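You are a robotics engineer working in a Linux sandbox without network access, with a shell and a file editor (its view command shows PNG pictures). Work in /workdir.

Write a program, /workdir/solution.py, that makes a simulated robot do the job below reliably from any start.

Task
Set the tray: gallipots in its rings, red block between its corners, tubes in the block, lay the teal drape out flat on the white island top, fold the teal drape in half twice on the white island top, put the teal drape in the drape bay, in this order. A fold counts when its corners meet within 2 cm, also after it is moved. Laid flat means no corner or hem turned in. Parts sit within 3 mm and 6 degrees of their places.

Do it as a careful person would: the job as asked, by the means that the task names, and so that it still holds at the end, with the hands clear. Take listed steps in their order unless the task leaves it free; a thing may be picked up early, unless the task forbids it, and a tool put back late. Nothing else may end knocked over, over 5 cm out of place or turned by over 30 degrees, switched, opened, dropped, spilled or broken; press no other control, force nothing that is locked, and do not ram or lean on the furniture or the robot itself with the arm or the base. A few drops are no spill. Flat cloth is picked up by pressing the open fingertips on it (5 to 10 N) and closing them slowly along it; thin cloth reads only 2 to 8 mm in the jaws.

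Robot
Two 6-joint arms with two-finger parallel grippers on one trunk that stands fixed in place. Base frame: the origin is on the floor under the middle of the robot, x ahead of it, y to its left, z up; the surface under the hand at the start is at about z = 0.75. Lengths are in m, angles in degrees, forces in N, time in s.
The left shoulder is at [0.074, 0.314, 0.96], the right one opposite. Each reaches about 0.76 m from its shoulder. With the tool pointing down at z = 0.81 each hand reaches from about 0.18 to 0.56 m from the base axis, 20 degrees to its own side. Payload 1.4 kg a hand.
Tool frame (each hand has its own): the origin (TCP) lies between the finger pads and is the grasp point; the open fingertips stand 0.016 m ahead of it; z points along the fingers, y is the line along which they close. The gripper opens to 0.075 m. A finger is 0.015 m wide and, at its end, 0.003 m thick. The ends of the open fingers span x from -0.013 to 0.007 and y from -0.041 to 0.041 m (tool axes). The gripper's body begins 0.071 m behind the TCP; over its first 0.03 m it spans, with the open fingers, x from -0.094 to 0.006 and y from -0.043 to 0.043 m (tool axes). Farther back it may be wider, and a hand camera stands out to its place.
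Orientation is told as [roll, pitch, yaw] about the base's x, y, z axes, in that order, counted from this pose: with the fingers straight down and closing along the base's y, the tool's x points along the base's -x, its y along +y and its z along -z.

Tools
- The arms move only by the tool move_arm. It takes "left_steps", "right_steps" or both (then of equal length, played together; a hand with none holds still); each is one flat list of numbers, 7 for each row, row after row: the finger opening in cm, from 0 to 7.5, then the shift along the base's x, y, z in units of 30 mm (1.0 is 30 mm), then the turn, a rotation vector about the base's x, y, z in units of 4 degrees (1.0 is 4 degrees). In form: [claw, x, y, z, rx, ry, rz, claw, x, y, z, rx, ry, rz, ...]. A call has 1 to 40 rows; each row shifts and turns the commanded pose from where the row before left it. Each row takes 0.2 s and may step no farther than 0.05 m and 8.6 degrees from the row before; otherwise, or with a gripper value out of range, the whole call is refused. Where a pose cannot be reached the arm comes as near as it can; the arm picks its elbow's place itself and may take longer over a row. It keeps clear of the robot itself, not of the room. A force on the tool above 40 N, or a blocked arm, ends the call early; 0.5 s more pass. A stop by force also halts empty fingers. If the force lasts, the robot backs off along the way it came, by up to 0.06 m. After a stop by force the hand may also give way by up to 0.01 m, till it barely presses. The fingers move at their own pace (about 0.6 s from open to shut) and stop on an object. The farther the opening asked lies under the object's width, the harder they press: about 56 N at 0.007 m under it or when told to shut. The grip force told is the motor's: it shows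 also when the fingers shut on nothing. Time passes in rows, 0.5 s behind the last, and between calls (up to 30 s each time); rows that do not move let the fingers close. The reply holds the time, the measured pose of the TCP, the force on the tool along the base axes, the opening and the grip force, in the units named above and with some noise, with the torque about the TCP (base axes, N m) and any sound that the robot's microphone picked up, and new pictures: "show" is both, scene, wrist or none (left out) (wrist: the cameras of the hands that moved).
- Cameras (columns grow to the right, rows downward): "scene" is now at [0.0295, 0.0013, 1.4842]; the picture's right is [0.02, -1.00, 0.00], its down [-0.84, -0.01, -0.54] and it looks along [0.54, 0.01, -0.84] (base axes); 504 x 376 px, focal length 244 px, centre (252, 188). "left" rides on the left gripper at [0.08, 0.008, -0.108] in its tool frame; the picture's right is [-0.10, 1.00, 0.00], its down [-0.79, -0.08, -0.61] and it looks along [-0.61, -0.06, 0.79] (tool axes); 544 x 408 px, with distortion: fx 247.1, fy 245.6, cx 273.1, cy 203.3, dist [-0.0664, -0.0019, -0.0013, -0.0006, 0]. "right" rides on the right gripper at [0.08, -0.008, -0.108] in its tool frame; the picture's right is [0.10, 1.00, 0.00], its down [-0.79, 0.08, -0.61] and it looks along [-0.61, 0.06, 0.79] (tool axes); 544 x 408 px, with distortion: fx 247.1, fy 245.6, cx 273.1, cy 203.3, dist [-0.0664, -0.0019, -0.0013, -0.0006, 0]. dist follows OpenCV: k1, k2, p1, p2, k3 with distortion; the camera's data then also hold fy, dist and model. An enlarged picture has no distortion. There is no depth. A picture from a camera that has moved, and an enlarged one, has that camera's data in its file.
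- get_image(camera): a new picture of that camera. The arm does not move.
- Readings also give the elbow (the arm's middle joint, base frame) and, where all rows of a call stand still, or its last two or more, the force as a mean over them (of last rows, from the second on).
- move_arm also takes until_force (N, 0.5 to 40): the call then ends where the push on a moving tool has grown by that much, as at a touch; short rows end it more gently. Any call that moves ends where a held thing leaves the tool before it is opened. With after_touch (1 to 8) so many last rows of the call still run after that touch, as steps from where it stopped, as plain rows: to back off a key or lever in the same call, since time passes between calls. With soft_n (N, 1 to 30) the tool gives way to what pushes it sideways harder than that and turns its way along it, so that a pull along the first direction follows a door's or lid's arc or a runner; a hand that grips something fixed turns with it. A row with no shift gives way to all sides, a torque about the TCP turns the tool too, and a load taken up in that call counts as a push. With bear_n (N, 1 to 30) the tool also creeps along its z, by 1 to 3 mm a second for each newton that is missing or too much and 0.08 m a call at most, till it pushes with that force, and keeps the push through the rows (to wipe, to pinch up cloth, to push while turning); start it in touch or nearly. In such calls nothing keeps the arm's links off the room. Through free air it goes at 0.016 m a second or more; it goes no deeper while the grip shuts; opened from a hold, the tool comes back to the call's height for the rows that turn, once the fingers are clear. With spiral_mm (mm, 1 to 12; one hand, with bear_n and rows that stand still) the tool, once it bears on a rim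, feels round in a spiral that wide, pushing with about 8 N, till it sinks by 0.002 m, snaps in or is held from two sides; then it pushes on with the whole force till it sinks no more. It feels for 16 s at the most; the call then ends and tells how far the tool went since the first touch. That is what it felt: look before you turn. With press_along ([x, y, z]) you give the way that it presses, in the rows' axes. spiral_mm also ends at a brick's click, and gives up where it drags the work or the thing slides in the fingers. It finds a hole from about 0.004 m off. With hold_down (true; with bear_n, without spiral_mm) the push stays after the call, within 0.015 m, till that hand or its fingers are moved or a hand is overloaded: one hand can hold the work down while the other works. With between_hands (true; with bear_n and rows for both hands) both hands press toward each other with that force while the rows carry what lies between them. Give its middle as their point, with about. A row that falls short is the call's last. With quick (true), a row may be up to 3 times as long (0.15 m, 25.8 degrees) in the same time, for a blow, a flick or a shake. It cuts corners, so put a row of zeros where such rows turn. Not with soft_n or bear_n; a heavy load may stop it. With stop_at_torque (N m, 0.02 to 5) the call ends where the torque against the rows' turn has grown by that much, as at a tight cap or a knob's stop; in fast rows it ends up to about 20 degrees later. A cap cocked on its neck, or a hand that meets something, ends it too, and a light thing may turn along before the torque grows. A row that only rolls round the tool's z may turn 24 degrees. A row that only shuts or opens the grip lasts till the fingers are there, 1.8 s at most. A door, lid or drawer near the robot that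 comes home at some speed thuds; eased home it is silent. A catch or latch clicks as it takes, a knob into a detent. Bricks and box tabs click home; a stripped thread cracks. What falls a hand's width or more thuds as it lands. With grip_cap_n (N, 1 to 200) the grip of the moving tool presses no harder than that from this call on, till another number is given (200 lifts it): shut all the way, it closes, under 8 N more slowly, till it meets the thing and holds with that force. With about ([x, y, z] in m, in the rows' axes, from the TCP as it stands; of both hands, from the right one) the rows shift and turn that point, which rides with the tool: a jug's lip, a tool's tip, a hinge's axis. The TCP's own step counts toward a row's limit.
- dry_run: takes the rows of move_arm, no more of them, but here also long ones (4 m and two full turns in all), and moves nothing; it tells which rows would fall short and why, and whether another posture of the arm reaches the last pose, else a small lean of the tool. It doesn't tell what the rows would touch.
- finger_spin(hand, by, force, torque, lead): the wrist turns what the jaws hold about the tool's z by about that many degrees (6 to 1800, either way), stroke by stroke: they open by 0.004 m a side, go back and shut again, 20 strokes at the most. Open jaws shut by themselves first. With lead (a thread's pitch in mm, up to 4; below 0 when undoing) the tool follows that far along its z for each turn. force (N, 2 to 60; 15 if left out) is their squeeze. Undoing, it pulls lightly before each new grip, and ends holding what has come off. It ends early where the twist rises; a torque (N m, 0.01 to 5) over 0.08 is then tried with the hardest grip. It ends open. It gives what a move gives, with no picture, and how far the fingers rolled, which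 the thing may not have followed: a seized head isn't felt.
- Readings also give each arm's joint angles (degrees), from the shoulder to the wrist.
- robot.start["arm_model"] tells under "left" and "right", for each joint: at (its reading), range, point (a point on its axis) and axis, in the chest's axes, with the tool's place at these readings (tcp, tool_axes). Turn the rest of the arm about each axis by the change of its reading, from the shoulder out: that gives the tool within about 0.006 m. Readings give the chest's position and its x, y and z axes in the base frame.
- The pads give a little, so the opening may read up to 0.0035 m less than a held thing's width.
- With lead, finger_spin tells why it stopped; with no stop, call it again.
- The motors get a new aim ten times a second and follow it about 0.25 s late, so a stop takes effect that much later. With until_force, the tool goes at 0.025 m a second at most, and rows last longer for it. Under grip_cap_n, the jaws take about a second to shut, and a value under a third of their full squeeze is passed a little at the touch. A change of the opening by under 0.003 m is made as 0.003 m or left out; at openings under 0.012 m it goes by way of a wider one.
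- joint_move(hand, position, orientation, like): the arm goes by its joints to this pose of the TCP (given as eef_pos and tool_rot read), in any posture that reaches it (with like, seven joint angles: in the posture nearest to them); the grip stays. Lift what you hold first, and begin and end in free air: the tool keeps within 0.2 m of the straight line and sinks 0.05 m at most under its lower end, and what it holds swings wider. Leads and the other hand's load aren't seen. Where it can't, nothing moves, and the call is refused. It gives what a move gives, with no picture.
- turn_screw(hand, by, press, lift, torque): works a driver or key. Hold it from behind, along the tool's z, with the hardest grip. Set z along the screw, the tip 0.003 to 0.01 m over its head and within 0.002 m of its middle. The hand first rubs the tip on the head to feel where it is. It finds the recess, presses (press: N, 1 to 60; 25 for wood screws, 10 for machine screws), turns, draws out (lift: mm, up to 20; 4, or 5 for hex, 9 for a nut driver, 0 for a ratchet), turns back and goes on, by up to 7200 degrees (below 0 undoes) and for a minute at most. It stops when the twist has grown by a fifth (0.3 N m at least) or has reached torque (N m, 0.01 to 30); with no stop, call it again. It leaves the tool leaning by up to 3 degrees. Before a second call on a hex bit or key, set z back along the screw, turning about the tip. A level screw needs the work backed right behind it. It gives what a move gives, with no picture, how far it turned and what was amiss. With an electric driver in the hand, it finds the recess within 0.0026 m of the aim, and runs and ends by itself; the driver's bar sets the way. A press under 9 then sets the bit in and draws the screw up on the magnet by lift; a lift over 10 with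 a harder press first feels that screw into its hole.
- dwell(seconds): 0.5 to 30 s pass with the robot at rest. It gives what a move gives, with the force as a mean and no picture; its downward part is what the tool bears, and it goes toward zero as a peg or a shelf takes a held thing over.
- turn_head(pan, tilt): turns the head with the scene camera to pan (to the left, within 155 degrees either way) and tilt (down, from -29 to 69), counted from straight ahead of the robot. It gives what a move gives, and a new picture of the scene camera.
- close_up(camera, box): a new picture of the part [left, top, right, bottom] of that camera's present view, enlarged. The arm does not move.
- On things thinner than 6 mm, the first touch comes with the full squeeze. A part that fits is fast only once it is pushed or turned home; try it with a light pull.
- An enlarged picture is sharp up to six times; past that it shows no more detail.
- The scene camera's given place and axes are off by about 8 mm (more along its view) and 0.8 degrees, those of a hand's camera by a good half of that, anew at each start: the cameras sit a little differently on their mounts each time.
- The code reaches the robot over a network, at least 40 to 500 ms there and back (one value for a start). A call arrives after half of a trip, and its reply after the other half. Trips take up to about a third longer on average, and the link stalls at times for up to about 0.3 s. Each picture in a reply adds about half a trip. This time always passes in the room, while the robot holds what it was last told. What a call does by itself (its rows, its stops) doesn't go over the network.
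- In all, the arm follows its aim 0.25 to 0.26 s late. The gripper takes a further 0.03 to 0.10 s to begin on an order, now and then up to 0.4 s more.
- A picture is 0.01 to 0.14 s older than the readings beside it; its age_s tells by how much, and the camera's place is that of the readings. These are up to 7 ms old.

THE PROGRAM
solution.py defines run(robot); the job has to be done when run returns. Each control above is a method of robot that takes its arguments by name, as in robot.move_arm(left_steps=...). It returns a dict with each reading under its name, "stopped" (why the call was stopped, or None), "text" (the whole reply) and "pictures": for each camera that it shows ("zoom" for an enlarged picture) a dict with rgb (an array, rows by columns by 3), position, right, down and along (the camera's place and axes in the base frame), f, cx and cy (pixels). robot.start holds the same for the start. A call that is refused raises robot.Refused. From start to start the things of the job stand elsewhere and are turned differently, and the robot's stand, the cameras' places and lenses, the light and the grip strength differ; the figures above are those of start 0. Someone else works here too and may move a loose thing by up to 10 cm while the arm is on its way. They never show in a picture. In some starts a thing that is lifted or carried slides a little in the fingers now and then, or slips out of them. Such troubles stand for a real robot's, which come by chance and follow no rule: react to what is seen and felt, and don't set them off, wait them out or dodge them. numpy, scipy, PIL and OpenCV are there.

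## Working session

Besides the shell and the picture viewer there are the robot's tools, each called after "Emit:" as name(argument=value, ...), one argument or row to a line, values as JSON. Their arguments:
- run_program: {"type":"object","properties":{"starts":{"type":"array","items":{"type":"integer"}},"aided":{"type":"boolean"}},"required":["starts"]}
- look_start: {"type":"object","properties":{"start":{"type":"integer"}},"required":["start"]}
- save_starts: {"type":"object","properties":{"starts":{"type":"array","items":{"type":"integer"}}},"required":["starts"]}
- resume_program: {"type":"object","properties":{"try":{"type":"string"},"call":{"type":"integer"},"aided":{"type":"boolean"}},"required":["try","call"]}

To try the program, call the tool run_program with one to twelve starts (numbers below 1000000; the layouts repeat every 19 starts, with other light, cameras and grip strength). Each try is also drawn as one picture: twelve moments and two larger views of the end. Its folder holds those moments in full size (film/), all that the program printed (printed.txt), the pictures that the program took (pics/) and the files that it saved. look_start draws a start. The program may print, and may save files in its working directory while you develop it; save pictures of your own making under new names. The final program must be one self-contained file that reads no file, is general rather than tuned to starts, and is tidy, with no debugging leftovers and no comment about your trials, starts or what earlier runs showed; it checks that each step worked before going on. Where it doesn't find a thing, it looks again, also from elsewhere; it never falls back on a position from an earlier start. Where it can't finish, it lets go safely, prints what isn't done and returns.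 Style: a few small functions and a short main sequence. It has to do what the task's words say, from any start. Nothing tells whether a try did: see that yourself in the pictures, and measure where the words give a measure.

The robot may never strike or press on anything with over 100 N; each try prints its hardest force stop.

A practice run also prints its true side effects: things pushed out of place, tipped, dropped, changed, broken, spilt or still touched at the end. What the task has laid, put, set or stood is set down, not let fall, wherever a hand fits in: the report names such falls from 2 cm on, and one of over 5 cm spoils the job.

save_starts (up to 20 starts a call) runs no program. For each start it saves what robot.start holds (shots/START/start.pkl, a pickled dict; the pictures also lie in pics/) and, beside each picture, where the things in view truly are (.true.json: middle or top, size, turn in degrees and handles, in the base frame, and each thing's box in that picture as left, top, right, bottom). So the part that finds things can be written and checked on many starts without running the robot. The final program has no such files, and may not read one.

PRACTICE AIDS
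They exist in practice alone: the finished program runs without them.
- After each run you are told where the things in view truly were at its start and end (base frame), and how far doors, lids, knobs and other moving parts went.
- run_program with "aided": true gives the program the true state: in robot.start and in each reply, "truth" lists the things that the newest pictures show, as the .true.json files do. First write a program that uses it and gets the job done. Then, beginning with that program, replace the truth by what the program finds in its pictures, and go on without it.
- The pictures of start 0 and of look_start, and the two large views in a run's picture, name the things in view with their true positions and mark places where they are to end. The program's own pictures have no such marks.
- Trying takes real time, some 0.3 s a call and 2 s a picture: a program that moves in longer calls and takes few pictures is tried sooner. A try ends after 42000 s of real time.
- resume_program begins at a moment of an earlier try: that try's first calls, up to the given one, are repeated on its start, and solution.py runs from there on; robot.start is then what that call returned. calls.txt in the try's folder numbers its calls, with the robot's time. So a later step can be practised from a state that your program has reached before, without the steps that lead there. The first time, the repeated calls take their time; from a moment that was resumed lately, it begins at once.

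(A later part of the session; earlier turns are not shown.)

```bash
cd /workdir && ls dev/p* && cat dev/p3*.py
```

```text
dev/p1_base.py
dev/p2_calib.py
dev/p3_parts.py
dev/p4_drape_sight.py
dev/p5_drape.py
dev/p6_main.py


# ---------------------------------------------------------------- seeing the parts

def darkness(view):
    return -np.log(np.max(colours(view), axis=0) + 30) / 2


def redness(view):
    red, green, _ = colours(view)
    return (red - green) / (red + green + 20)


def pinkness(view):
    tint = redness(view)
    red = grown(tint > 0.33, max(2, round(0.0012 * view.lens[0, 0] / 0.17)))
    return 3.5 * cv2.GaussianBlur(np.maximum(tint, 0) * ~red, (0, 0), 0.8)


class Part:
    """A kind of part. Its frame is in the middle of its foot; `shape` spans what stands out in `tint`."""

    def __init__(self, name, size, shape, tint, grip_at, sunk, foot=TOP):
        self.name, self.size, self.shape, self.tint = name, np.array(size), np.vstack(shape), tint
        self.grip_at, self.sunk, self.foot = grip_at, sunk, foot

    def balls(self, pose):
        """Balls that cover the part."""
        spare = np.maximum(self.size - self.size[0], 0.008) / 2
        middles = [[0, y, self.size[2] / 2 + z] for y in spare[1] * np.linspace(-1, 1, 3)
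                   for z in spare[2] * np.linspace(-1, 1, 4)]
        return np.c_[placed(pose, middles), np.full(len(middles), self.size[0] / 2)]


GALLIPOT = Part("gallipot", [0.042, 0.042, 0.03], circle(0.0199, 0.03), darkness, 0.027, MARK_HEIGHT)
BLOCK = Part("red block", [0.032, 0.06, 0.028],
             [[x, y, z] for x in (-0.0159, 0.0159) for y in (-0.0298, 0.0298) for z in (0, 0.028)],
             redness, 0.026, MARK_HEIGHT)
TUBE = Part("tube", [0.018, 0.018, 0.08], [circle(0.0068, 0.019), circle(0.0068, 0.0385)],
            pinkness, 0.075, 0.023, FLOOR)
BARE_TUBE = Part("tube", TUBE.size, [circle(0.0068, 0.004), circle(0.0068, 0.0385)], pinkness, 0.075, 0, FLOOR)
HOLE = Part("hole", [0.018, 0.018, 0], circle(0.009, 0), darkness, 0, 0)
HOLES = np.array([[0, -0.016, 0.005], [0, 0.016, 0.005]])


def hull_sides(pixels):
    """The corners of the convex hull of some pixels, with each side's run and outward normal."""
    corners = pixels[cv2.convexHull(pixels.astype(np.float32), returnPoints=False)[:, 0]]
    runs = np.roll(corners, -1, axis=0) - corners
    return corners, runs, unit(runs[:, ::-1] * [1, -1] + 1e-9)


def edges_round(view, tint, pixels, reach, skip, thin):
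    """The clearest edges or thin lines, so many pixels in or out from a hull, that lie against something light.

    Sides between two corners that are marked in `skip` are left out.
    """
    corners, runs, normals = hull_sides(pixels)
    skip = np.isin(corners[:, 0], pixels[skip, 0])
    ends = np.r_[0, np.cumsum(np.linalg.norm(runs, axis=1) * ~(skip & np.roll(skip, -1)))]
    places = np.interp(np.linspace(0, ends[-1], 120, endpoint=False), ends, np.arange(len(ends)))
    side, steps = places.astype(int), np.arange(-reach - 2, reach + 2.1, 0.5)
    lines = (corners[side] + runs[side] * (places % 1)[:, None])[:, None] + normals[side][:, None] * steps[:, None]
    profile = sample(tint, lines)
    if thin:
        profile = cv2.blur(profile, (1, 3)) - 0.9 * cv2.blur(profile, (17, 3))
    fall = profile[:, :-6] - profile[:, 6:]
    best, top = fall.argmax(1), fall.max(1)
    weight = np.maximum(fall - 0.6 * top[:, None], 0) * (np.abs(np.arange(fall.shape[1]) - best[:, None]) < 5)
    edges = np.einsum("ij,ijk->ik", weight, lines[:, 3:-3]) / (weight.sum(1, keepdims=True) + 1e-9)
    beyond = sample(view.rgb[..., 0], (edges + 2 * normals[side])[None])[0]
    return edges[(top > 0.07) & (best % (fall.shape[1] - 1) > 0) & (beyond > 50) & view.shows(edges)]


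def fit_part(views, part, pose, doubts, footless=False):
    """The part's pose near a guess that is doubtful by so much along and about its axes; or None."""
    shape, doubts, change = part.shape, np.array(doubts), np.zeros(6)
    skip = footless & (shape[:, 2] < shape[:, 2].max())
    tints = {view: part.tint(view) for view in views}
    pixel = {view: np.linalg.norm(placed(pose, shape.mean(0)) - view.origin) / view.lens[0, 0] for view in views}

    def moved(change):
        return pose @ frame(UP * part.grip_at + change[:3], turn(change[3:])) @ frame(-UP * part.grip_at)

    def misses(view, change):
        corners, _, normals = hull_sides(view.project(placed(moved(change), shape)))
        return (edges[view] @ normals.T - (corners * normals).sum(1)).max(1) * pixel[view]

    def costs(change):
        return np.concatenate([scale * np.arctan(misses(view, change) / scale) / (pixel[view] + 0.0005)
                               for view in views] + [change / doubts])
    for reach in (0.008, 0.004, 0.002, 0.0012):
        edges = {view: edges_round(view, tints[view], view.project(placed(moved(change), shape)),
                                   reach / pixel[view], skip, part is GALLIPOT) for view in views}
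        if min(map(len, edges.values())) < 30:
            return None
        scale = max(reach / 3, *pixel.values())
        change = least_squares(costs, change, x_scale=doubts, max_nfev=15).x
    spare = [np.sum(np.abs(misses(view, change)) < max(0.0004, pixel[view])) - 40 - 15000 * pixel[view]
             for view in views]
    log(quality(spare))
    return moved(change) if min(spare) > 0 else None


def rim_votes(view, grid):
    """How well a gallipot's rim, with something dark inside, shows round each point of a millimetre grid."""
    blur = max(0.5, 0.0004 * view.lens[0, 0] / np.linalg.norm(view.origin - grid[0, 0]))
    red, _, blue = (view.sample(colour, grid) for colour in colours(view, blur))
    shade, votes, dark = np.log(red + 20), [], []
    slope = cv2.Sobel(shade, -1, 0, 1) + 1j * cv2.Sobel(shade, -1, 1, 0)
    edges = slope ** 2 / (np.abs(slope) ** 2 + 0.25) * ~grown(np.abs(blue - red) > 0.3 * (blue + red + 20), 2)
    for way in circle(1, 0, 32)[:, :2]:
        inner, rim, outer = (-np.round(way * radius).astype(int) for radius in (16, 20, 25))
        votes.append(cv2.GaussianBlur(np.roll((edges / complex(*way) ** 2).real, rim, (0, 1)), (0, 0), 1.2))
        dark.append(np.clip((np.roll(shade, outer, (0, 1)) - np.roll(shade, inner, (0, 1))) / 0.3, -1, 1))
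    return (np.mean(votes, 0) - np.std(votes, 0) / 2 + np.mean(dark, 0) / 15) * view.shows(view.project(grid))


def rim_guesses(view, low, high, depths=(0,)):
    """Where gallipots stand between two corners of a level patch, or so much nearer; the clearest first."""
    grid = grid_of(*map(np.arange, low[:2], high[:2], [0.001] * 2), FLOOR + GALLIPOT.size[2])
    sight, found, poses = unit(view.origin - grid.mean((0, 1))), [], []
    for depth in depths:
        votes = rim_votes(view, grid + sight * depth)
        peaks = (votes >= cv2.dilate(votes, np.ones((31, 31)))) & (votes > 0.13)
        found += zip(-votes[peaks], (grid[peaks] + sight * depth - UP * GALLIPOT.size[2]).tolist())
    for _, point in sorted(found):
        poses += [frame(point)] * all(apart(pose[:3, 3], point) > 0.035 for pose in poses)
    return poses


def patch_guesses(view, part):
    """Where patches of the part's tint and of about its size show."""
    for blob in blobs(part.tint(view) > 0.25, 12):
        points = view.on_level(pixels_of(blob), part.foot + part.shape[:, 2].mean())
        middle, sides, angle = cv2.minAreaRect(flat_points(points))
        if 0.5 < min(sides) / np.ptp(part.shape[:, 0]) < 2.5:
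            yaw = wrapped(angle + 90 * (sides[0] > sides[1]), 180) if part is BLOCK else 0
            yield frame(level(middle, part.foot), turn(UP * np.radians(yaw)))


def find_parts(view, part, low, high, height_doubt=0.0003, known=()):
    """The poses of all parts of a kind that stand between two corners of a level patch."""
    if part is GALLIPOT:
        guesses, tilt = rim_guesses(view, low - 0.03, high + 0.03, (-0.01, 0, 0.01)), 0.04
    else:
        guesses, tilt = patch_guesses(view, part), 1e-3
    doubts = [0.01, 0.01, height_doubt, tilt, tilt, 0.3 if part is BLOCK else 1e-3]
    poses = (fit_part([view], part, guess, doubts) for guess in (*known, *guesses)
             if np.all((low[:2] < guess[:2, 3]) & (guess[:2, 3] < high[:2])))
    return [pose for pose in poses if pose is not None]


def fallen_tubes(view, point, near, far):
    """Frames on the floor under the liquid of tubes that lie so far from a point, with x along them."""
    for blob in blobs(pinkness(view) > 0.25, 12):
        middle, sides, angle = cv2.minAreaRect(flat_points(view.on_level(pixels_of(blob), FLOOR + 0.008)))
        if 0.009 < min(sides) < 0.026 < max(sides) < 0.06 and near < apart(level(middle, 0), point) < far:
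            yield upright(level(middle, FLOOR), angle + 90 * (sides[0] < sides[1]))


def survey_parts(rig, tray):
    """The poses of the parts that stand on and beside the tray, kind by kind, and those of fallen tubes."""
    low, high = tray[:3, 3] - [0.13, 0.15, 0], tray[:3, 3] + [0.48, 0.3, 0]
    view = rig.zoom([low, high, level([low[0], high[1]], TOP + 0.06), level([high[0], low[1]], TOP)])
    standing = {GALLIPOT: rim_guesses(view, low, high)[:len(RINGS)],
                BLOCK: find_parts(view, BLOCK, low, high), TUBE: find_parts(view, TUBE, low, high)}
    return standing, list(fallen_tubes(view, placed(tray, CORNERS - [0.015, 0, 0]), 0.045, 0.5))


def sight_hole(view, tray, hole):
    """The tray's frame, shifted across the line of sight so that this hole lies where it shows."""
    for part, place, doubt in ((BLOCK, CORNERS, 0.004), (HOLE, hole + UP * TUBE.sunk, 0.0007)):
        seen = fit_part([view], part, tray @ frame(place), [doubt] * 3 + [0.001, 0.001, 0.02], True)
        if seen is not None:
            sight = unit(seen[:3, 3] - view.origin)
            tray = shifted(tray, np.cross(sight, np.cross(seen[:3, 3] - placed(tray, place), sight)))
    return tray


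# ---------------------------------------------------------------- setting the parts

PLACES = [(GALLIPOT, RINGS[1]), (GALLIPOT, RINGS[0]), (BLOCK, CORNERS),
          (TUBE, CORNERS + HOLES[0]), (TUBE, CORNERS + HOLES[1])]
ASIDE = np.array([0.09, 0.2, TOP - FLOOR])    # a place beside the tray that is free once the gallipots are set
CAP_GRIPS = ((0.047, -22), (-0.047, 34))      # where the cap of a lying tube may be, and the hand's lean for it
IN_BAY = np.array([0.125, 0.05, 0])           # a free place on the tray
FINGER = [[-0.002, 0.012], [-0.008, 0], [0.003, 0], [-0.02, -0.02], [-0.006, -0.02], [0.008, -0.02],
          [-0.038, -0.045], [-0.02, -0.045], [0, -0.045], [0.018, -0.045]]


def rim_balls(tray):
    rim = np.vstack([np.linspace(a, b, 24) for a, b in zip(TRAY_RIM, np.roll(TRAY_RIM, 1, axis=0))])
    return np.c_[placed(tray, rim) - UP * 0.006, np.full(len(rim), 0.01)]


def is_on(tray, pose):
    return cv2.pointPolygonTest(flat_points(placed(tray, TRAY_RIM)), pose[:2, 3].tolist(), False) > 0


def finger_balls(hand, opening):
    points = [[x, side * (opening / 2 + 0.001), z] for x, z in FINGER for side in (-1, 1)]
    return np.c_[placed(hand, points), np.full(len(points), 0.005)]


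def backed(hand, distance):
    return shifted(hand, unit(UP - hand[:3, 2]) * distance)


def easiest(arm, options):
    """The first of some lists of poses that the arm takes at ease, else the least awkward one."""
    best = (np.inf, None)
    for poses in options:
        strain = max(arm.strain(pose) for pose in poses)
        if strain == 0:
            return poses
        best = min(best, (strain, poses), key=lambda found: found[0])
    if best[1] is None:
        raise Failed(f"a place is out of the {arm.side} arm's reach")
    return best[1]


def choose_part(rig, tray, step, misses):
    """Where the part for this step is, and whether it has fallen over; all else on the table becomes an obstacle."""
    part, place = PLACES[step]
    for _ in head_views(rig):
        found, fallen = survey_parts(rig, tray)
        log('NOTE survey', [len(x) for x in found.values()])
        done = [kind.balls(tray @ frame(spot)) for kind, spot in PLACES[:step]]
        loose = [pose for pose in found[part]
                 if all(kind is not part or apart(pose[:3, 3], placed(tray, spot)) > 0.02
                        for kind, spot in PLACES[:step])]
        lies = part is TUBE and len(fallen) > 0 and (misses % 4 > 2 or not loose)
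        chosen = nearest(fallen if lies else loose, placed(tray, place))
        if chosen is not None:
            others = [kind.balls(pose) for kind in found for pose in found[kind]
                      if apart(pose[:3, 3], chosen[:3, 3]) > 0.02]
            rig.left.obstacles = np.vstack([rim_balls(tray), *done, *others])
            return chosen, lies
    raise Failed(f"no free {part.name} was found")


def opening_for(part, pose, hand):
    return min(OPEN, part.size[np.abs(hand[:3, 1] @ pose[:3, :2]).argmax()] + 0.02)


def choose_grasp(arm, part, pose):
    """The handiest pose of the hand round a part that leaves the fingers room."""
    point = placed(pose, UP * part.grip_at)
    yaws = arm.bearing(point) + np.array([0, -25, 25, -50, 50, -75, 75])
    if part is BLOCK:
        yaws = wrapped(heading(pose[:3, 0]), 180) + np.array(V('across', [0, -90, 90]))
    leans = np.arange(15 if part is BARE_TUBE else 0, 51, 2.5 if part is BLOCK else 5)
    tilts = [(yaw, lean) for yaw in yaws for lean in leans]
    hands = (hand_pose(point, *tilt) for tilt in sorted(tilts, key=lambda tilt: tilt[1] > 40))
    free = (hand for hand in hands
            if ball_gap(finger_balls(hand, opening_for(part, pose, hand)), arm.obstacles) > -0.005 * (part is BLOCK))
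    return easiest(arm, ([hand, shifted(hand, UP * 0.04), backed(hand, 0.09)] for hand in free))[0]


def check_held(arm, part):
    if np.abs(arm.width - part.size[:2]).min() > 0.005:
        raise Slipped(f"the {part.name} is not in the fingers")


def take(rig, arm, part, pose):
    """Closes in on a part, looking at it again and again, and lifts it; returns its pose in the hand."""
    hand = choose_grasp(arm, part, pose)
    arm.opening = opening_for(part, pose, hand)
    rig.travel({arm: backed(hand, 0.09)})
    for back in (0.035, 0, None):
        view = rig.zoom(around(placed(pose, part.shape.mean(0)), 0.05), arm)
        foot, doubt = pose[:3, 3], 0.03 if back else 0.012
        seen = nearest(find_parts(view, part, foot - doubt, foot + doubt, 0.01, [] if back else [pose]), foot)
        log('NOTE see', part.name, view.n, QUALITY, None if seen is None else (seen[:3, 3] * 1000).round(1))
        if seen is None:
            raise Slipped(f"the {part.name} is not where it was seen")
        yaw = wrapped(heading(seen[:3, 0]), 180) if part is BLOCK else heading(hand[:3, 1]) - 90
        pose, twist = upright(seen[:3, 3], yaw), np.radians(wrapped(yaw - heading(hand[:3, 1]), 90))
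        hand = frame(placed(seen, UP * part.grip_at), turn(UP * twist) @ hand[:3, :3])
        if back is not None:
            if rig.move({arm: [backed(hand, back)]}, speed=0.06):
                raise Slipped(f"the hand met something on its way to the {part.name}")
< truncated lines 290-296 >
...rm: [shifted(hand, UP * (0.042 if part is TUBE else 0.03))]}, speed=0.05)
    check_held(arm, part)
    return held


def tips_on(lying, along, yaw, lean):
    """The hand's pose with its fingertips on the floor, astride a lying tube and so far along from its liquid."""
    return lying @ hand_pose([along, 0, 0], yaw, lean) @ frame(-UP * FINGER_END)


def shift_to_tube(rig, arm, lying):
    """The motion from where a tube is thought to lie to where this hand sees it."""
    view = rig.zoom(around(lying[:3, 3], 0.06), arm)
    seen = nearest(fallen_tubes(view, lying[:3, 3], 0, 0.03), lying[:3, 3])
    log('NOTE key lying', view.n, None if seen is None else (mm(seen[:2, 3]), mm(gap(lying, seen)[:2]), round(wrapped(heading(seen[:3, 0]) - heading(lying[:3, 0]), 180))))
    if seen is None:
        raise Slipped("the tube does not lie where it was seen")
    twist = wrapped(heading(seen[:3, 0]) - heading(lying[:3, 0]), 180)
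    return upright(seen[:3, 3], twist) @ frame(-lying[:3, 3])


def lower_hand(rig, arm, hand, height):
    """Brings the hand down from this height till it bears lightly."""
    rig.travel({arm: shifted(hand, UP * height)})
    rig.move({arm: [shifted(hand, UP * 0.025)]}, speed=0.1)
    rig.move({arm: [hand]}, 0.04, -2 * UP)


def lay_in_bay(rig, arm, tray, lying):
    """Takes a fallen tube to the free place and lays it there so that either end can be gripped; returns its frame."""
    places = (tray @ upright(IN_BAY, yaw) for yaw in (-90, -80, -100, -70, 70, 60, 80))
    *_, middle = easiest(arm, ([tips_on(place, along, 0, lean) for along, lean in (*CAP_GRIPS, (0, 0))]
                               for place in places))
    place = upright(placed(tray, IN_BAY), heading(-middle[:3, 0]))
    grasps = ([tips_on(shifted(lying, 0, lying[:3, 0] * roll), 0, spin, lean), tips_on(place, 0, 0, lean)]
              for roll in (0, 0.25, -0.25, 0.5, -0.5) for lean in (0, 10, -10, 20, -20, 30) for spin in (0, 180))
    hand, end, _ = easiest(arm, ([*hands, backed(hands[0], 0.1)] for hands in grasps))
    arm.opening = max((0.04, 0.032, 0.05),
                      key=lambda width: min(0.002, ball_gap(finger_balls(hand, width), arm.obstacles)))
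    rig.travel({arm: backed(hand, 0.1)})
    hand = shift_to_tube(rig, arm, lying) @ hand
    lower_hand(rig, arm, hand, 0.09)
    rig.grip([arm], 0, grip_cap_n=8)
    log('NOTE key pinched', arm.width, mm(arm.point - hand[:3, 3])); log(TRUTH and log('PEEKT', rig.look(arm).n) or None)
    rig.move({arm: [shifted(hand, UP * 0.03), backed(hand, 0.1)]}, speed=0.05)
    check_held(arm, TUBE)
    lower_hand(rig, arm, end, 0.1)
    rig.grip([arm], 0.04, 4)
    rig.move({arm: [shifted(end, UP * 0.04)]}, speed=0.08)
    return shift_to_tube(rig, arm, place) @ place


def stand_up(rig, arm, tray, lying):
    """Feels for the capped end of a lying tube, swings it up and stands it on the free place; returns its pose."""
    for along, lean in CAP_GRIPS:
        arm.opening, hand = 0.04, tips_on(lying, along, 0, lean)
        lower_hand(rig, arm, hand, 0.04)
        rig.grip([arm], 0, grip_cap_n=20)
        tube = lying @ frame([-np.sign(along) * 0.021, 0, 0.008], turn([0, np.sign(along) * np.pi / 2, 0]))
        grasp = np.linalg.inv(tube) @ frame(level(arm.point, hand[2, 3]), arm.pose[:3, :3])
        log('NOTE key cap', along, arm.width, mm(arm.point - hand[:3, 3]))
        rig.move({arm: [shifted(hand, UP * 0.04)]}, speed=0.08)
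        if arm.width > 0.01:
            break
    check_held(arm, TUBE)
    yaws = heading(lying[:3, 0]) + np.array([0, 15, -15, 30, -30, 45, -45])
    hands = (tray @ upright(IN_BAY, yaw) @ grasp for yaw in yaws)
    hand, *_ = easiest(arm, ([hand, shifted(hand, UP * 0.035), backed(hand, 0.06)] for hand in hands))
    lower_hand(rig, arm, hand, 0.035)
    log('NOTE key stand', mm(arm.point - hand[:3, 3]), np.degrees(gap(hand, arm.pose)[3:]).round(1)); log(TRUTH and log('PEEKT', rig.look(arm).n, tubes()) or None)
    rig.grip([arm], 0.04, 4)
    rig.move({arm: [backed(hand, 0.06)]}, speed=0.06)
    log(TRUTH and log('PEEKT', rig.look(arm).n, tubes()) or None)
    return tray @ frame(IN_BAY)


def bring(rig, arm, part, held, tray, place):
    """Carries the part over its place, no higher than need be; returns how it is to be turned on the tray."""
    spins = {GALLIPOT: (0, -25, -50, -90), BLOCK: (0, 180), TUBE: (-50, -70, -90)}[part]
    hand = np.linalg.inv(held)
    end, = easiest(arm, ([tray @ upright(place, spin) @ hand] for spin in spins))
    start = arm.pose
    for height in TOP + np.array([0.03, 0.05, 0.07, 0.1]):
        way = np.linspace(level((start @ held)[:3, 3], height), level(placed(tray, place), height), 40)
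        below = apart(way[:, None], arm.obstacles[:, :3]).min(0) < part.size[1] / 2 + arm.obstacles[:, 3] + 0.008
        if np.max(arm.obstacles[below, 2:].sum(1), initial=0) < height - 0.004:
            break
    over = shifted(end, UP * max(height - (end @ held)[2, 3], part.sunk + (0.03 if part is TUBE else 0.02)))
    rig.move({arm: [backed(start, max(0, height - (start @ held)[2, 3])), over]}, speed=0.12)
    check_held(arm, part)
    return heading((np.linalg.inv(tray) @ end @ held)[:3, 0])


def shows_holes(rig, arm, pose):
    """Whether the block, in this pose, has its holes on top."""
    view = rig.zoom(around(placed(pose, UP * 0.02), 0.05), arm)
    tint = darkness(view) + redness(view)
    inner, outer = (view.sample(tint, placed(pose, HOLES[:, None] + circle(radius, TUBE.sunk)))
                    for radius in (0.006, 0.012))
    log('NOTE key holes', view.n, np.percentile(inner - outer, 85).round(2))
    return np.percentile(inner - outer, 85) > 0.14


def check_block(rig, arm, held, tray):
    """Sets the block aside, to be taken anew, if it is held awkwardly; if it lies on its side, rolls it over there."""
    by_ends = held[1, 1] > 0.7 and held[2, 2] < -0.85
    toppled = by_ends and not shows_holes(rig, arm, arm.pose @ held)
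    if by_ends and not toppled and arm.reaches(tray @ frame(CORNERS) @ np.linalg.inv(held)):
        return
    pose = tray @ upright(ASIDE, bring(rig, arm, BLOCK, held, tray, ASIDE))
    rig.move({arm: [pose @ np.linalg.inv(held)]}, speed=0.04)
    for opening, lean in ((OPEN, -15), (0, 50)) if toppled else ():
        rig.grip([arm], opening)
        rig.move({arm: [hand_pose(placed(pose, UP * 0.028), heading(tray[:3, 0]), lean)]}, speed=0.04)
    raise Slipped("the red block was held too awkwardly for its place")


def watch(rig, part, pose, tray, goal, doubts, footless):
    """The poses of a part, or None, and of the tray, as the left hand sees them; both hands look at a tube."""
    points, views = np.vstack([around(placed(at, UP * 0.02), 0.055) for at in (pose, tray @ goal)]), []
    for arm in rig.arms if part is TUBE else [rig.left]:
        view = rig.zoom(points, arm)
        if part is TUBE:
            seen = sight_hole(view, tray, goal[:3, 3])
        else:
            whole = rig.look(arm)
            marks = sight_marks(whole, tray, 0.01)
            seen = whole.pose @ np.linalg.inv(marks[0]) if marks else tray
        log('NOTE place', view.n, (gap(tray @ goal, seen @ goal) * 1000).round(1)[:3])
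        tray = seen if arm is rig.left else tray
        view.pose = tray @ np.linalg.inv(seen) @ view.pose
        views.append(view)
    seen = fit_part(views, part, pose, doubts, footless)
    if seen is None and part is TUBE:
        seen = fit_part(views[1:], part, pose, doubts, footless)
    log('NOTE part', QUALITY, None if seen is None else (gap(pose, seen) * ([1000] * 3 + [57.3] * 3)).round(1))
    log(check(part, tray, pose if seen is None else seen))
    return seen, tray


def levers_of(arm, point):
    """How a point that rides with the hand moves as base, shoulder and elbow turn."""
    joints, axes, _ = arm.chain(arm.angles + arm.offsets)
    return np.cross(axes, point - joints)[:3].T


def line_up(rig, arm, foot, mouth, play):
    """Sets base and elbow so that the shoulder alone takes a point in the hand to a mouth just below it.

    Slow joints go in jerks, so this is done by trial; returns the number of trials. A blocked hand backs off.
    """
    way = np.sign(arm.way[:3])
    for count in range(80):
        point = placed(arm.pose, foot)
        levers, above = levers_of(arm, point), point[2] - mouth[2]
        short = np.linalg.solve(levers, mouth - point)
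        aside = np.linalg.norm(levers - np.outer(levers[:, 1], levers[2] / levers[2, 1]), axis=0)
        step = np.clip(short * 0.7, -0.006, 0.006) * (np.abs(short) * aside > play)
        step[1] = (np.sign(0.011 - above) + np.sign(0.002 - above)) * 0.0006 / levers[2, 1]
        log('creep', (1000 * (point - mouth)).round(1), (short * aside * 1000).round(1), np.degrees(arm.aim - arm.angles).round(2))
        if not (step.any() or way.any()) or arm.width < 0.005:
            break
        if np.abs(arm.aim - arm.angles)[:3].max() > 0.033:
            rig.move({arm: [shifted(arm.pose, UP * 0.012)]}, speed=0.05, learn=False)
            break
        rig.play({arm: [arm.aim + np.r_[step + (np.sign(step) - way) * FRICTION[:3] / 2, 0, 0, 0]]})
        way, arm.way = np.sign(step), np.zeros(6)
    log('NOTE creep', count, (1000 * (point - mouth)).round(1))
    return count


def sink(rig, arm, foot, ends):
    """Takes a point in the hand through these places with the wrist at rest; returns how far it fell short."""
    point, aim, aims = placed(arm.pose, foot), arm.aim, []
    levers = levers_of(arm, point)
    for run in np.diff([point, *ends], axis=0):
        count = 1 + int(np.linalg.norm(run) / 0.004)
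        step = np.r_[np.linalg.solve(levers, run) / count, 0, 0, 0]
        way = np.sign(step) * (np.abs(step) > 0.002)
        aim, arm.way = aim + (way - arm.way) * FRICTION / 2, way
        aims += [aim + step * (index + 1) for index in range(count)]
        aim = aims[-1]
    rig.play({arm: aims})
    log('NOTE sink', (1000 * (placed(arm.pose, foot) - ends[-1])).round(1))
    return (placed(arm.pose, foot) - ends[-1])[2]


def put(rig, arm, part, held, tray, goal):
    """Lowers the held part into its place, looking at both on the way; begins anew if it catches on the rim."""
    doubts = [0.004, 0.002, 0.004, 0.02, 0.05, 0.02]
    for _ in range(8):
        for looks in range(6):
            seen, tray = watch(rig, part, arm.pose @ held, tray, goal, doubts, part is TUBE)
            held = held if seen is None else np.linalg.inv(arm.pose) @ seen
            mouth, foot = placed(tray @ goal, UP * part.sunk), held[:3, 3]
            arc = levers_of(arm, mouth)[:, 1] / levers_of(arm, mouth)[2, 1]
            if not looks:
                over, lean = upright(mouth, heading((tray @ goal)[:3, 0])), toward(arm.bearing(mouth) - 90) * 0.055
                rig.move({arm: [shifted(over, arc * 0.013, lean * (part is TUBE)) @ np.linalg.inv(held)]}, speed=0.05)
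            trials = line_up(rig, arm, foot, mouth, 0.0004 + 0.0001 * looks if part is TUBE and looks else 0.001)
            check_held(arm, part)
            if looks and (not trials or part is not TUBE):
                break
        point, depth = placed(arm.pose, foot), min(part.sunk, 0.008)
        if sink(rig, arm, foot, [point - arc * (point[2] - mouth[2] + 0.0015), mouth - UP * depth]) < depth / 2:
            sink(rig, arm, foot, [mouth - UP * (part.sunk - 0.001)])
            return tray
        rig.move({arm: [shifted(arm.pose, UP * 0.022)]}, speed=0.05, learn=False)
    raise Failed(f"the {part.name} does not go into its place")


def stands_in_hole(rig, arm, tray, goal):
    """Whether this hand sees a tube's tint straight over the hole."""
    view = rig.zoom(around(placed(tray @ goal, UP * 0.02), 0.055), arm)
    axis = placed(sight_hole(view, tray, goal[:3, 3]) @ goal, [np.outer(np.linspace(0.028, 0.036, 5), UP)])
    log('NOTE sits tube', np.median(view.sample(pinkness(view), axis)))
    return np.median(view.sample(pinkness(view), axis)) > 0.18


def sits(rig, arm, part, tray, goal):
    """Lets go of the part, and tells whether it stands in its place; one that leans on the rim is nudged in."""
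    hand, top = arm.pose, frame(UP * part.size[2])
    for _ in range(4):
        rig.grip([arm], min(0.072, part.size[1] * 1.3))
        rig.move({arm: [shifted(hand, UP * 0.035)]}, speed=0.05, learn=False)
        if part is TUBE:
            return all(stands_in_hole(rig, eye, tray, goal) for eye in rig.arms)
        pose, tray = watch(rig, part, tray @ goal, tray, goal, [0.004, 0.004, 0.0002, 0.1, 0.1, 0.1], True)
        off = np.ones(6) if pose is None else gap(tray @ goal @ top, pose @ top)
        log('NOTE sits', (off * ([1000] * 3 + [57.3] * 3)).round(1))
        if np.linalg.norm(off[:2]) < 0.002 and np.linalg.norm(off[3:]) < 0.085:
            return True
        if np.linalg.norm(off[:2]) > 0.008:
            break
        log('NOTE key nudge')
        rig.move({arm: [hand]}, speed=0.05, learn=False)
        rig.grip([arm], 0)
        rig.move({arm: [shifted(arm.pose, unit(level(off, 0)) * 0.004)]}, speed=0.02, learn=False)
    return False


def withdraw(rig, arm):
    """Opens the fingers and takes the hand up and back to its resting place."""
    if arm.opening == 0:
        rig.grip([arm], min(OPEN, arm.width + 0.014))
    rise = max(0, TOP + 0.125 - arm.point[2])
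    pose = backed(arm.pose, rise)
    if not arm.solve(pose, arm.angles)[1]:
        pose = shifted(arm.pose, unit(UP - toward(arm.bearing(arm.point))) * rise)
    rig.move({arm: [pose]}, speed=0.12)
    rig.travel({arm: rest_pose(arm)})


def set_part(rig, tray, step):
    part, place = PLACES[step]
    arm = rig.left
    for misses in range(9):
        try:
            pose, fallen = choose_part(rig, tray, step, misses)
            if fallen:
                pose = stand_up(rig, arm, tray, lay_in_bay(rig, arm, tray, pose))
            if part is TUBE:
                rig.travel({rig.right: hand_pose(placed(tray, place) + UP * 0.16 - toward(50) * 0.19, 50, 17)})
            held = take(rig, arm, BARE_TUBE if part is TUBE and is_on(tray, pose) else part, pose)
            if part is BLOCK:
                check_block(rig, arm, held, tray)
            goal = upright(place, bring(rig, arm, part, held, tray, place))
            seated = sits(rig, arm, part, put(rig, arm, part, held, tray, goal), goal)
        except Slipped:
            log('NOTE key SLIPPED', sys.exc_info()[1])
            seated = False
        for hand in rig.arms if part is TUBE else [arm]:
            withdraw(rig, hand)
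        if seated:
            return
    raise Failed(f"a {part.name} would not sit in its place")


def set_tray(rig, tray):
    for step in range(len(PLACES)):
        set_part(rig, tray, step)
        log(stage(rig, tray, f'part{step}'))
    parts = [part.balls(tray @ frame(place)) for part, place in PLACES]
    for arm in rig.arms:
        arm.obstacles = np.vstack([rim_balls(tray), *parts]) + [0, 0, 0, 0.003]
    rig.grip([rig.left], OPEN, grip_cap_n=200)
```

```bash
cd /workdir && sed -n 286,300p dev/p3_parts.py && cat dev/p6_main.py && cat dev/d0.py | head -60
```

```text
    held[1, 3] = 0
    rig.grip([arm], 0, grip_cap_n=20)
    log('NOTE width', arm.width, 'lean', np.degrees(np.arccos(-hand[2, 2])).round(), 'J3', np.degrees(arm.angles[2]).round())
    check_held(arm, part)
    rig.move({arm: [shifted(hand, UP * (0.042 if part is TUBE else 0.03))]}, speed=0.05)
    check_held(arm, part)
    return held


def tips_on(lying, along, yaw, lean):
    """The hand's pose with its fingertips on the floor, astride a lying tube and so far along from its liquid."""
    return lying @ hand_pose([along, 0, 0], yaw, lean) @ frame(-UP * FINGER_END)


def shift_to_tube(rig, arm, lying):


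# ---------------------------------------------------------------- the job

def set_down(rig):
    holding = [arm for arm in rig.arms if arm.opening == 0 and arm.width > EMPTY]
    if holding:
        ends = {arm: [shifted(arm.pose, UP * min(0, TOP + 0.028 - arm.point[2]))] for arm in holding}
        rig.move(ends, 0.06, until_force=15)
        rig.grip(holding, min(OPEN, holding[0].width + 0.04), 2)


def clear_hands(rig):
    """Sets down whatever the hands hold, and takes them clear."""
    for step in (lambda: set_down(rig), lambda: withdraw(rig, rig.right), lambda: withdraw(rig, rig.left)):
        try:
            step()
        except (Failed, rig.robot.Refused):
            for arm in rig.arms:
                arm.aim = arm.angles


JOB = [("set the tray", set_tray),
       ("lay the drape out flat", lay_flat),
       ("fold the drape in half", fold_once),
       ("turn it for the second fold", turn_strip),
       ("fold it in half again", fold_again),
       ("put the drape in its bay", stow)]


def attempt(rig, tray, step):
    """Takes a step, and begins it anew with clear hands if something gets away."""
    for _ in range(2):
        try:
            return step(rig, tray)
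        except Slipped:
            log('NOTE key RETRY', sys.exc_info()[1])
            clear_hands(rig)
    return step(rig, tray)


def run(robot):
    rig, to_do = Rig(robot), list(JOB)
    try:
        tray = get_bearings(rig)
        while to_do:
            attempt(rig, tray, to_do[0][1])
            log(stage(rig, tray, to_do[0][1].__name__))
            del to_do[0]
    except Exception as trouble:
        log(failed())
        clear_hands(rig)
        print(f"Stopped because {trouble}. Not done: {', '.join(name for name, _ in to_do)}.")
FREE=[None]; BOX=[None]; P={}
def V(name,default): return P.get(name,default)
NAMES={GALLIPOT:'steel gallipot',BLOCK:'red tube block',TUBE:'flushing tube'}
def check(part,tray,pose):
    if not TRUTH: return
    O=level(np.array(TRUTH['transfer tray'][0]['centre'])+[-0.1277,-0.0012,0],FLOOR); c=placed(np.linalg.inv(tray)@pose,UP*part.size[2]/2)
    if part is TUBE: O=np.array(TRUTH['red tube block'][0]['centre'])-UP*0.014-CORNERS
    t=min(TRUTH[NAMES[part]],key=lambda t:np.linalg.norm(t['centre']-O-c))
    log('NOTE    true-est',((t['centre']-O-c)*1000).round(1),'tilt',t['tilt'])
def failed():
    import traceback; e=sys.exc_info()[1]; log('NOTE FAILED',repr(e),[(fr.name,fr.lineno) for fr in traceback.extract_tb(e.__traceback__)])
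def guarded(f):
    def run(robot):
        try: f(robot)
        except Exception: failed()
    return run
def mm(v): return (np.asarray(v)*1000).round().astype(int).tolist()
FOUR=((0,3),(1,3),(2,3)); TWO=((0,3),(1,2))
def pairs(rig,name,ps=TWO):
    if not TRUTH: return
    c=corners(rig); log('NOTE',name,[mm(c[a]-c[b]) for a,b in ps],'max',int(1000*max(np.linalg.norm(c[a]-c[b]) for a,b in (ps if len(ps)==2 else [(i,j) for i in range(4) for j in range(i)]))))
def note_free(hold,corner,free):
    if not TRUTH: return
    c=np.array(TRUTH['teal drape'][0]['own_corners']); true=c[np.linalg.norm(c-free[hold],axis=1).argmin()]
    log('NOTE free',hold.arm.side,None if corner is None else (mm((corner-free[hold])[:2]),mm((corner-true)[:2])))
def note_release(rig,ends):
    if TRUTH: corners(rig)
    f=FREE[0]; FREE[0]=None
    if BOX[0] is not None: log('PEEKM', rig.zoom(BOX[0]).n); log('PEEKR', rig.look(rig.right).n)
    log('NOTE release',[(mm(h.tip-(f[h] if f else 0)),'took',mm([h.taken,h.reach]),'z',h.arm.pose[:3,2].round(2).tolist(),'y',h.arm.pose[:3,1].round(2).tolist()) for h in ends])
def peek(rig,arm):
    if TRUTH: log('PEEKW',rig.zoom(placed(arm.pose,[[0,0.06,0.05],[0,-0.06,0.05],[0,0,-0.03]]),arm).n)
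def hang(rig):
    if TRUTH:
        c=corners(rig); m=c[:2].mean(0); log('NOTE key hang',mm(c[:2,2]-TOP),'C',mm(c[2]-level(c[1],TOP)),'D',mm(c[3]-level(c[0],TOP))); log('PEEKH',_N[0])
def stage(rig,tray,name):
    name='turned' if name=='turn_strip' else name
    ps=dict(lay_flat=((0,1),(3,2)),fold_once=TWO,turned=TWO,fold_again=FOUR,fold_strip=FOUR,stow=FOUR).get(name)
    if ps:
        if name=='stow': survey_drape(rig)
        if name!='lay_flat': log('PEEK',_N[0])
        pairs(None,name,ps)
    dump(rig,name,tray=tray)
def set_tubes(rig,tray):
    for arm in rig.arms: arm.obstacles = np.vstack([rim_balls(tray), *(part.balls(tray @ frame(place)) for part, place in PLACES)]) + [0, 0, 0, 0.003]
def resumed(robot):
    rig,st=restore(robot); return rig,st['tray'],st['name']
def chain(rig,tray,*steps):
    for f in steps: f(rig,tray); stage(rig,tray,f.__name__)
LAYOUTS={0: [0.434, -0.245], 1: [0.413, -0.225], 2: [0.353, -0.274], 3: [0.429, -0.178], 4: [0.443, -0.259], 5: [0.461, -0.187], 6: [0.432, -0.176], 7: [0.428, -0.198], 8: [0.418, -0.247], 9: [0.462, -0.344], 10: [0.485, -0.261], 11: [0.469, -0.171], 12: [0.436, -0.18], 13: [0.36, -0.146], 14: [0.379, -0.332], 15: [0.414, -0.339], 16: [0.407, -0.274], 17: [0.376, -0.252], 18: [0.411, -0.253]}
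def layout(robot):
    c=np.array([t for t in robot.start['truth'] if t['name']=='teal drape'][0]['centre'][:2])
    return min(LAYOUTS,key=lambda k:np.linalg.norm(c-LAYOUTS[k]))
main=run; run=guarded(main)
def peek_held(fold):
    h=fold.holds[1]
    if fold.length<0.4: log('PEEKG',fold.rig.zoom(h.tip+np.outer([-0.06,0.06],[1,1,0])).n)
```

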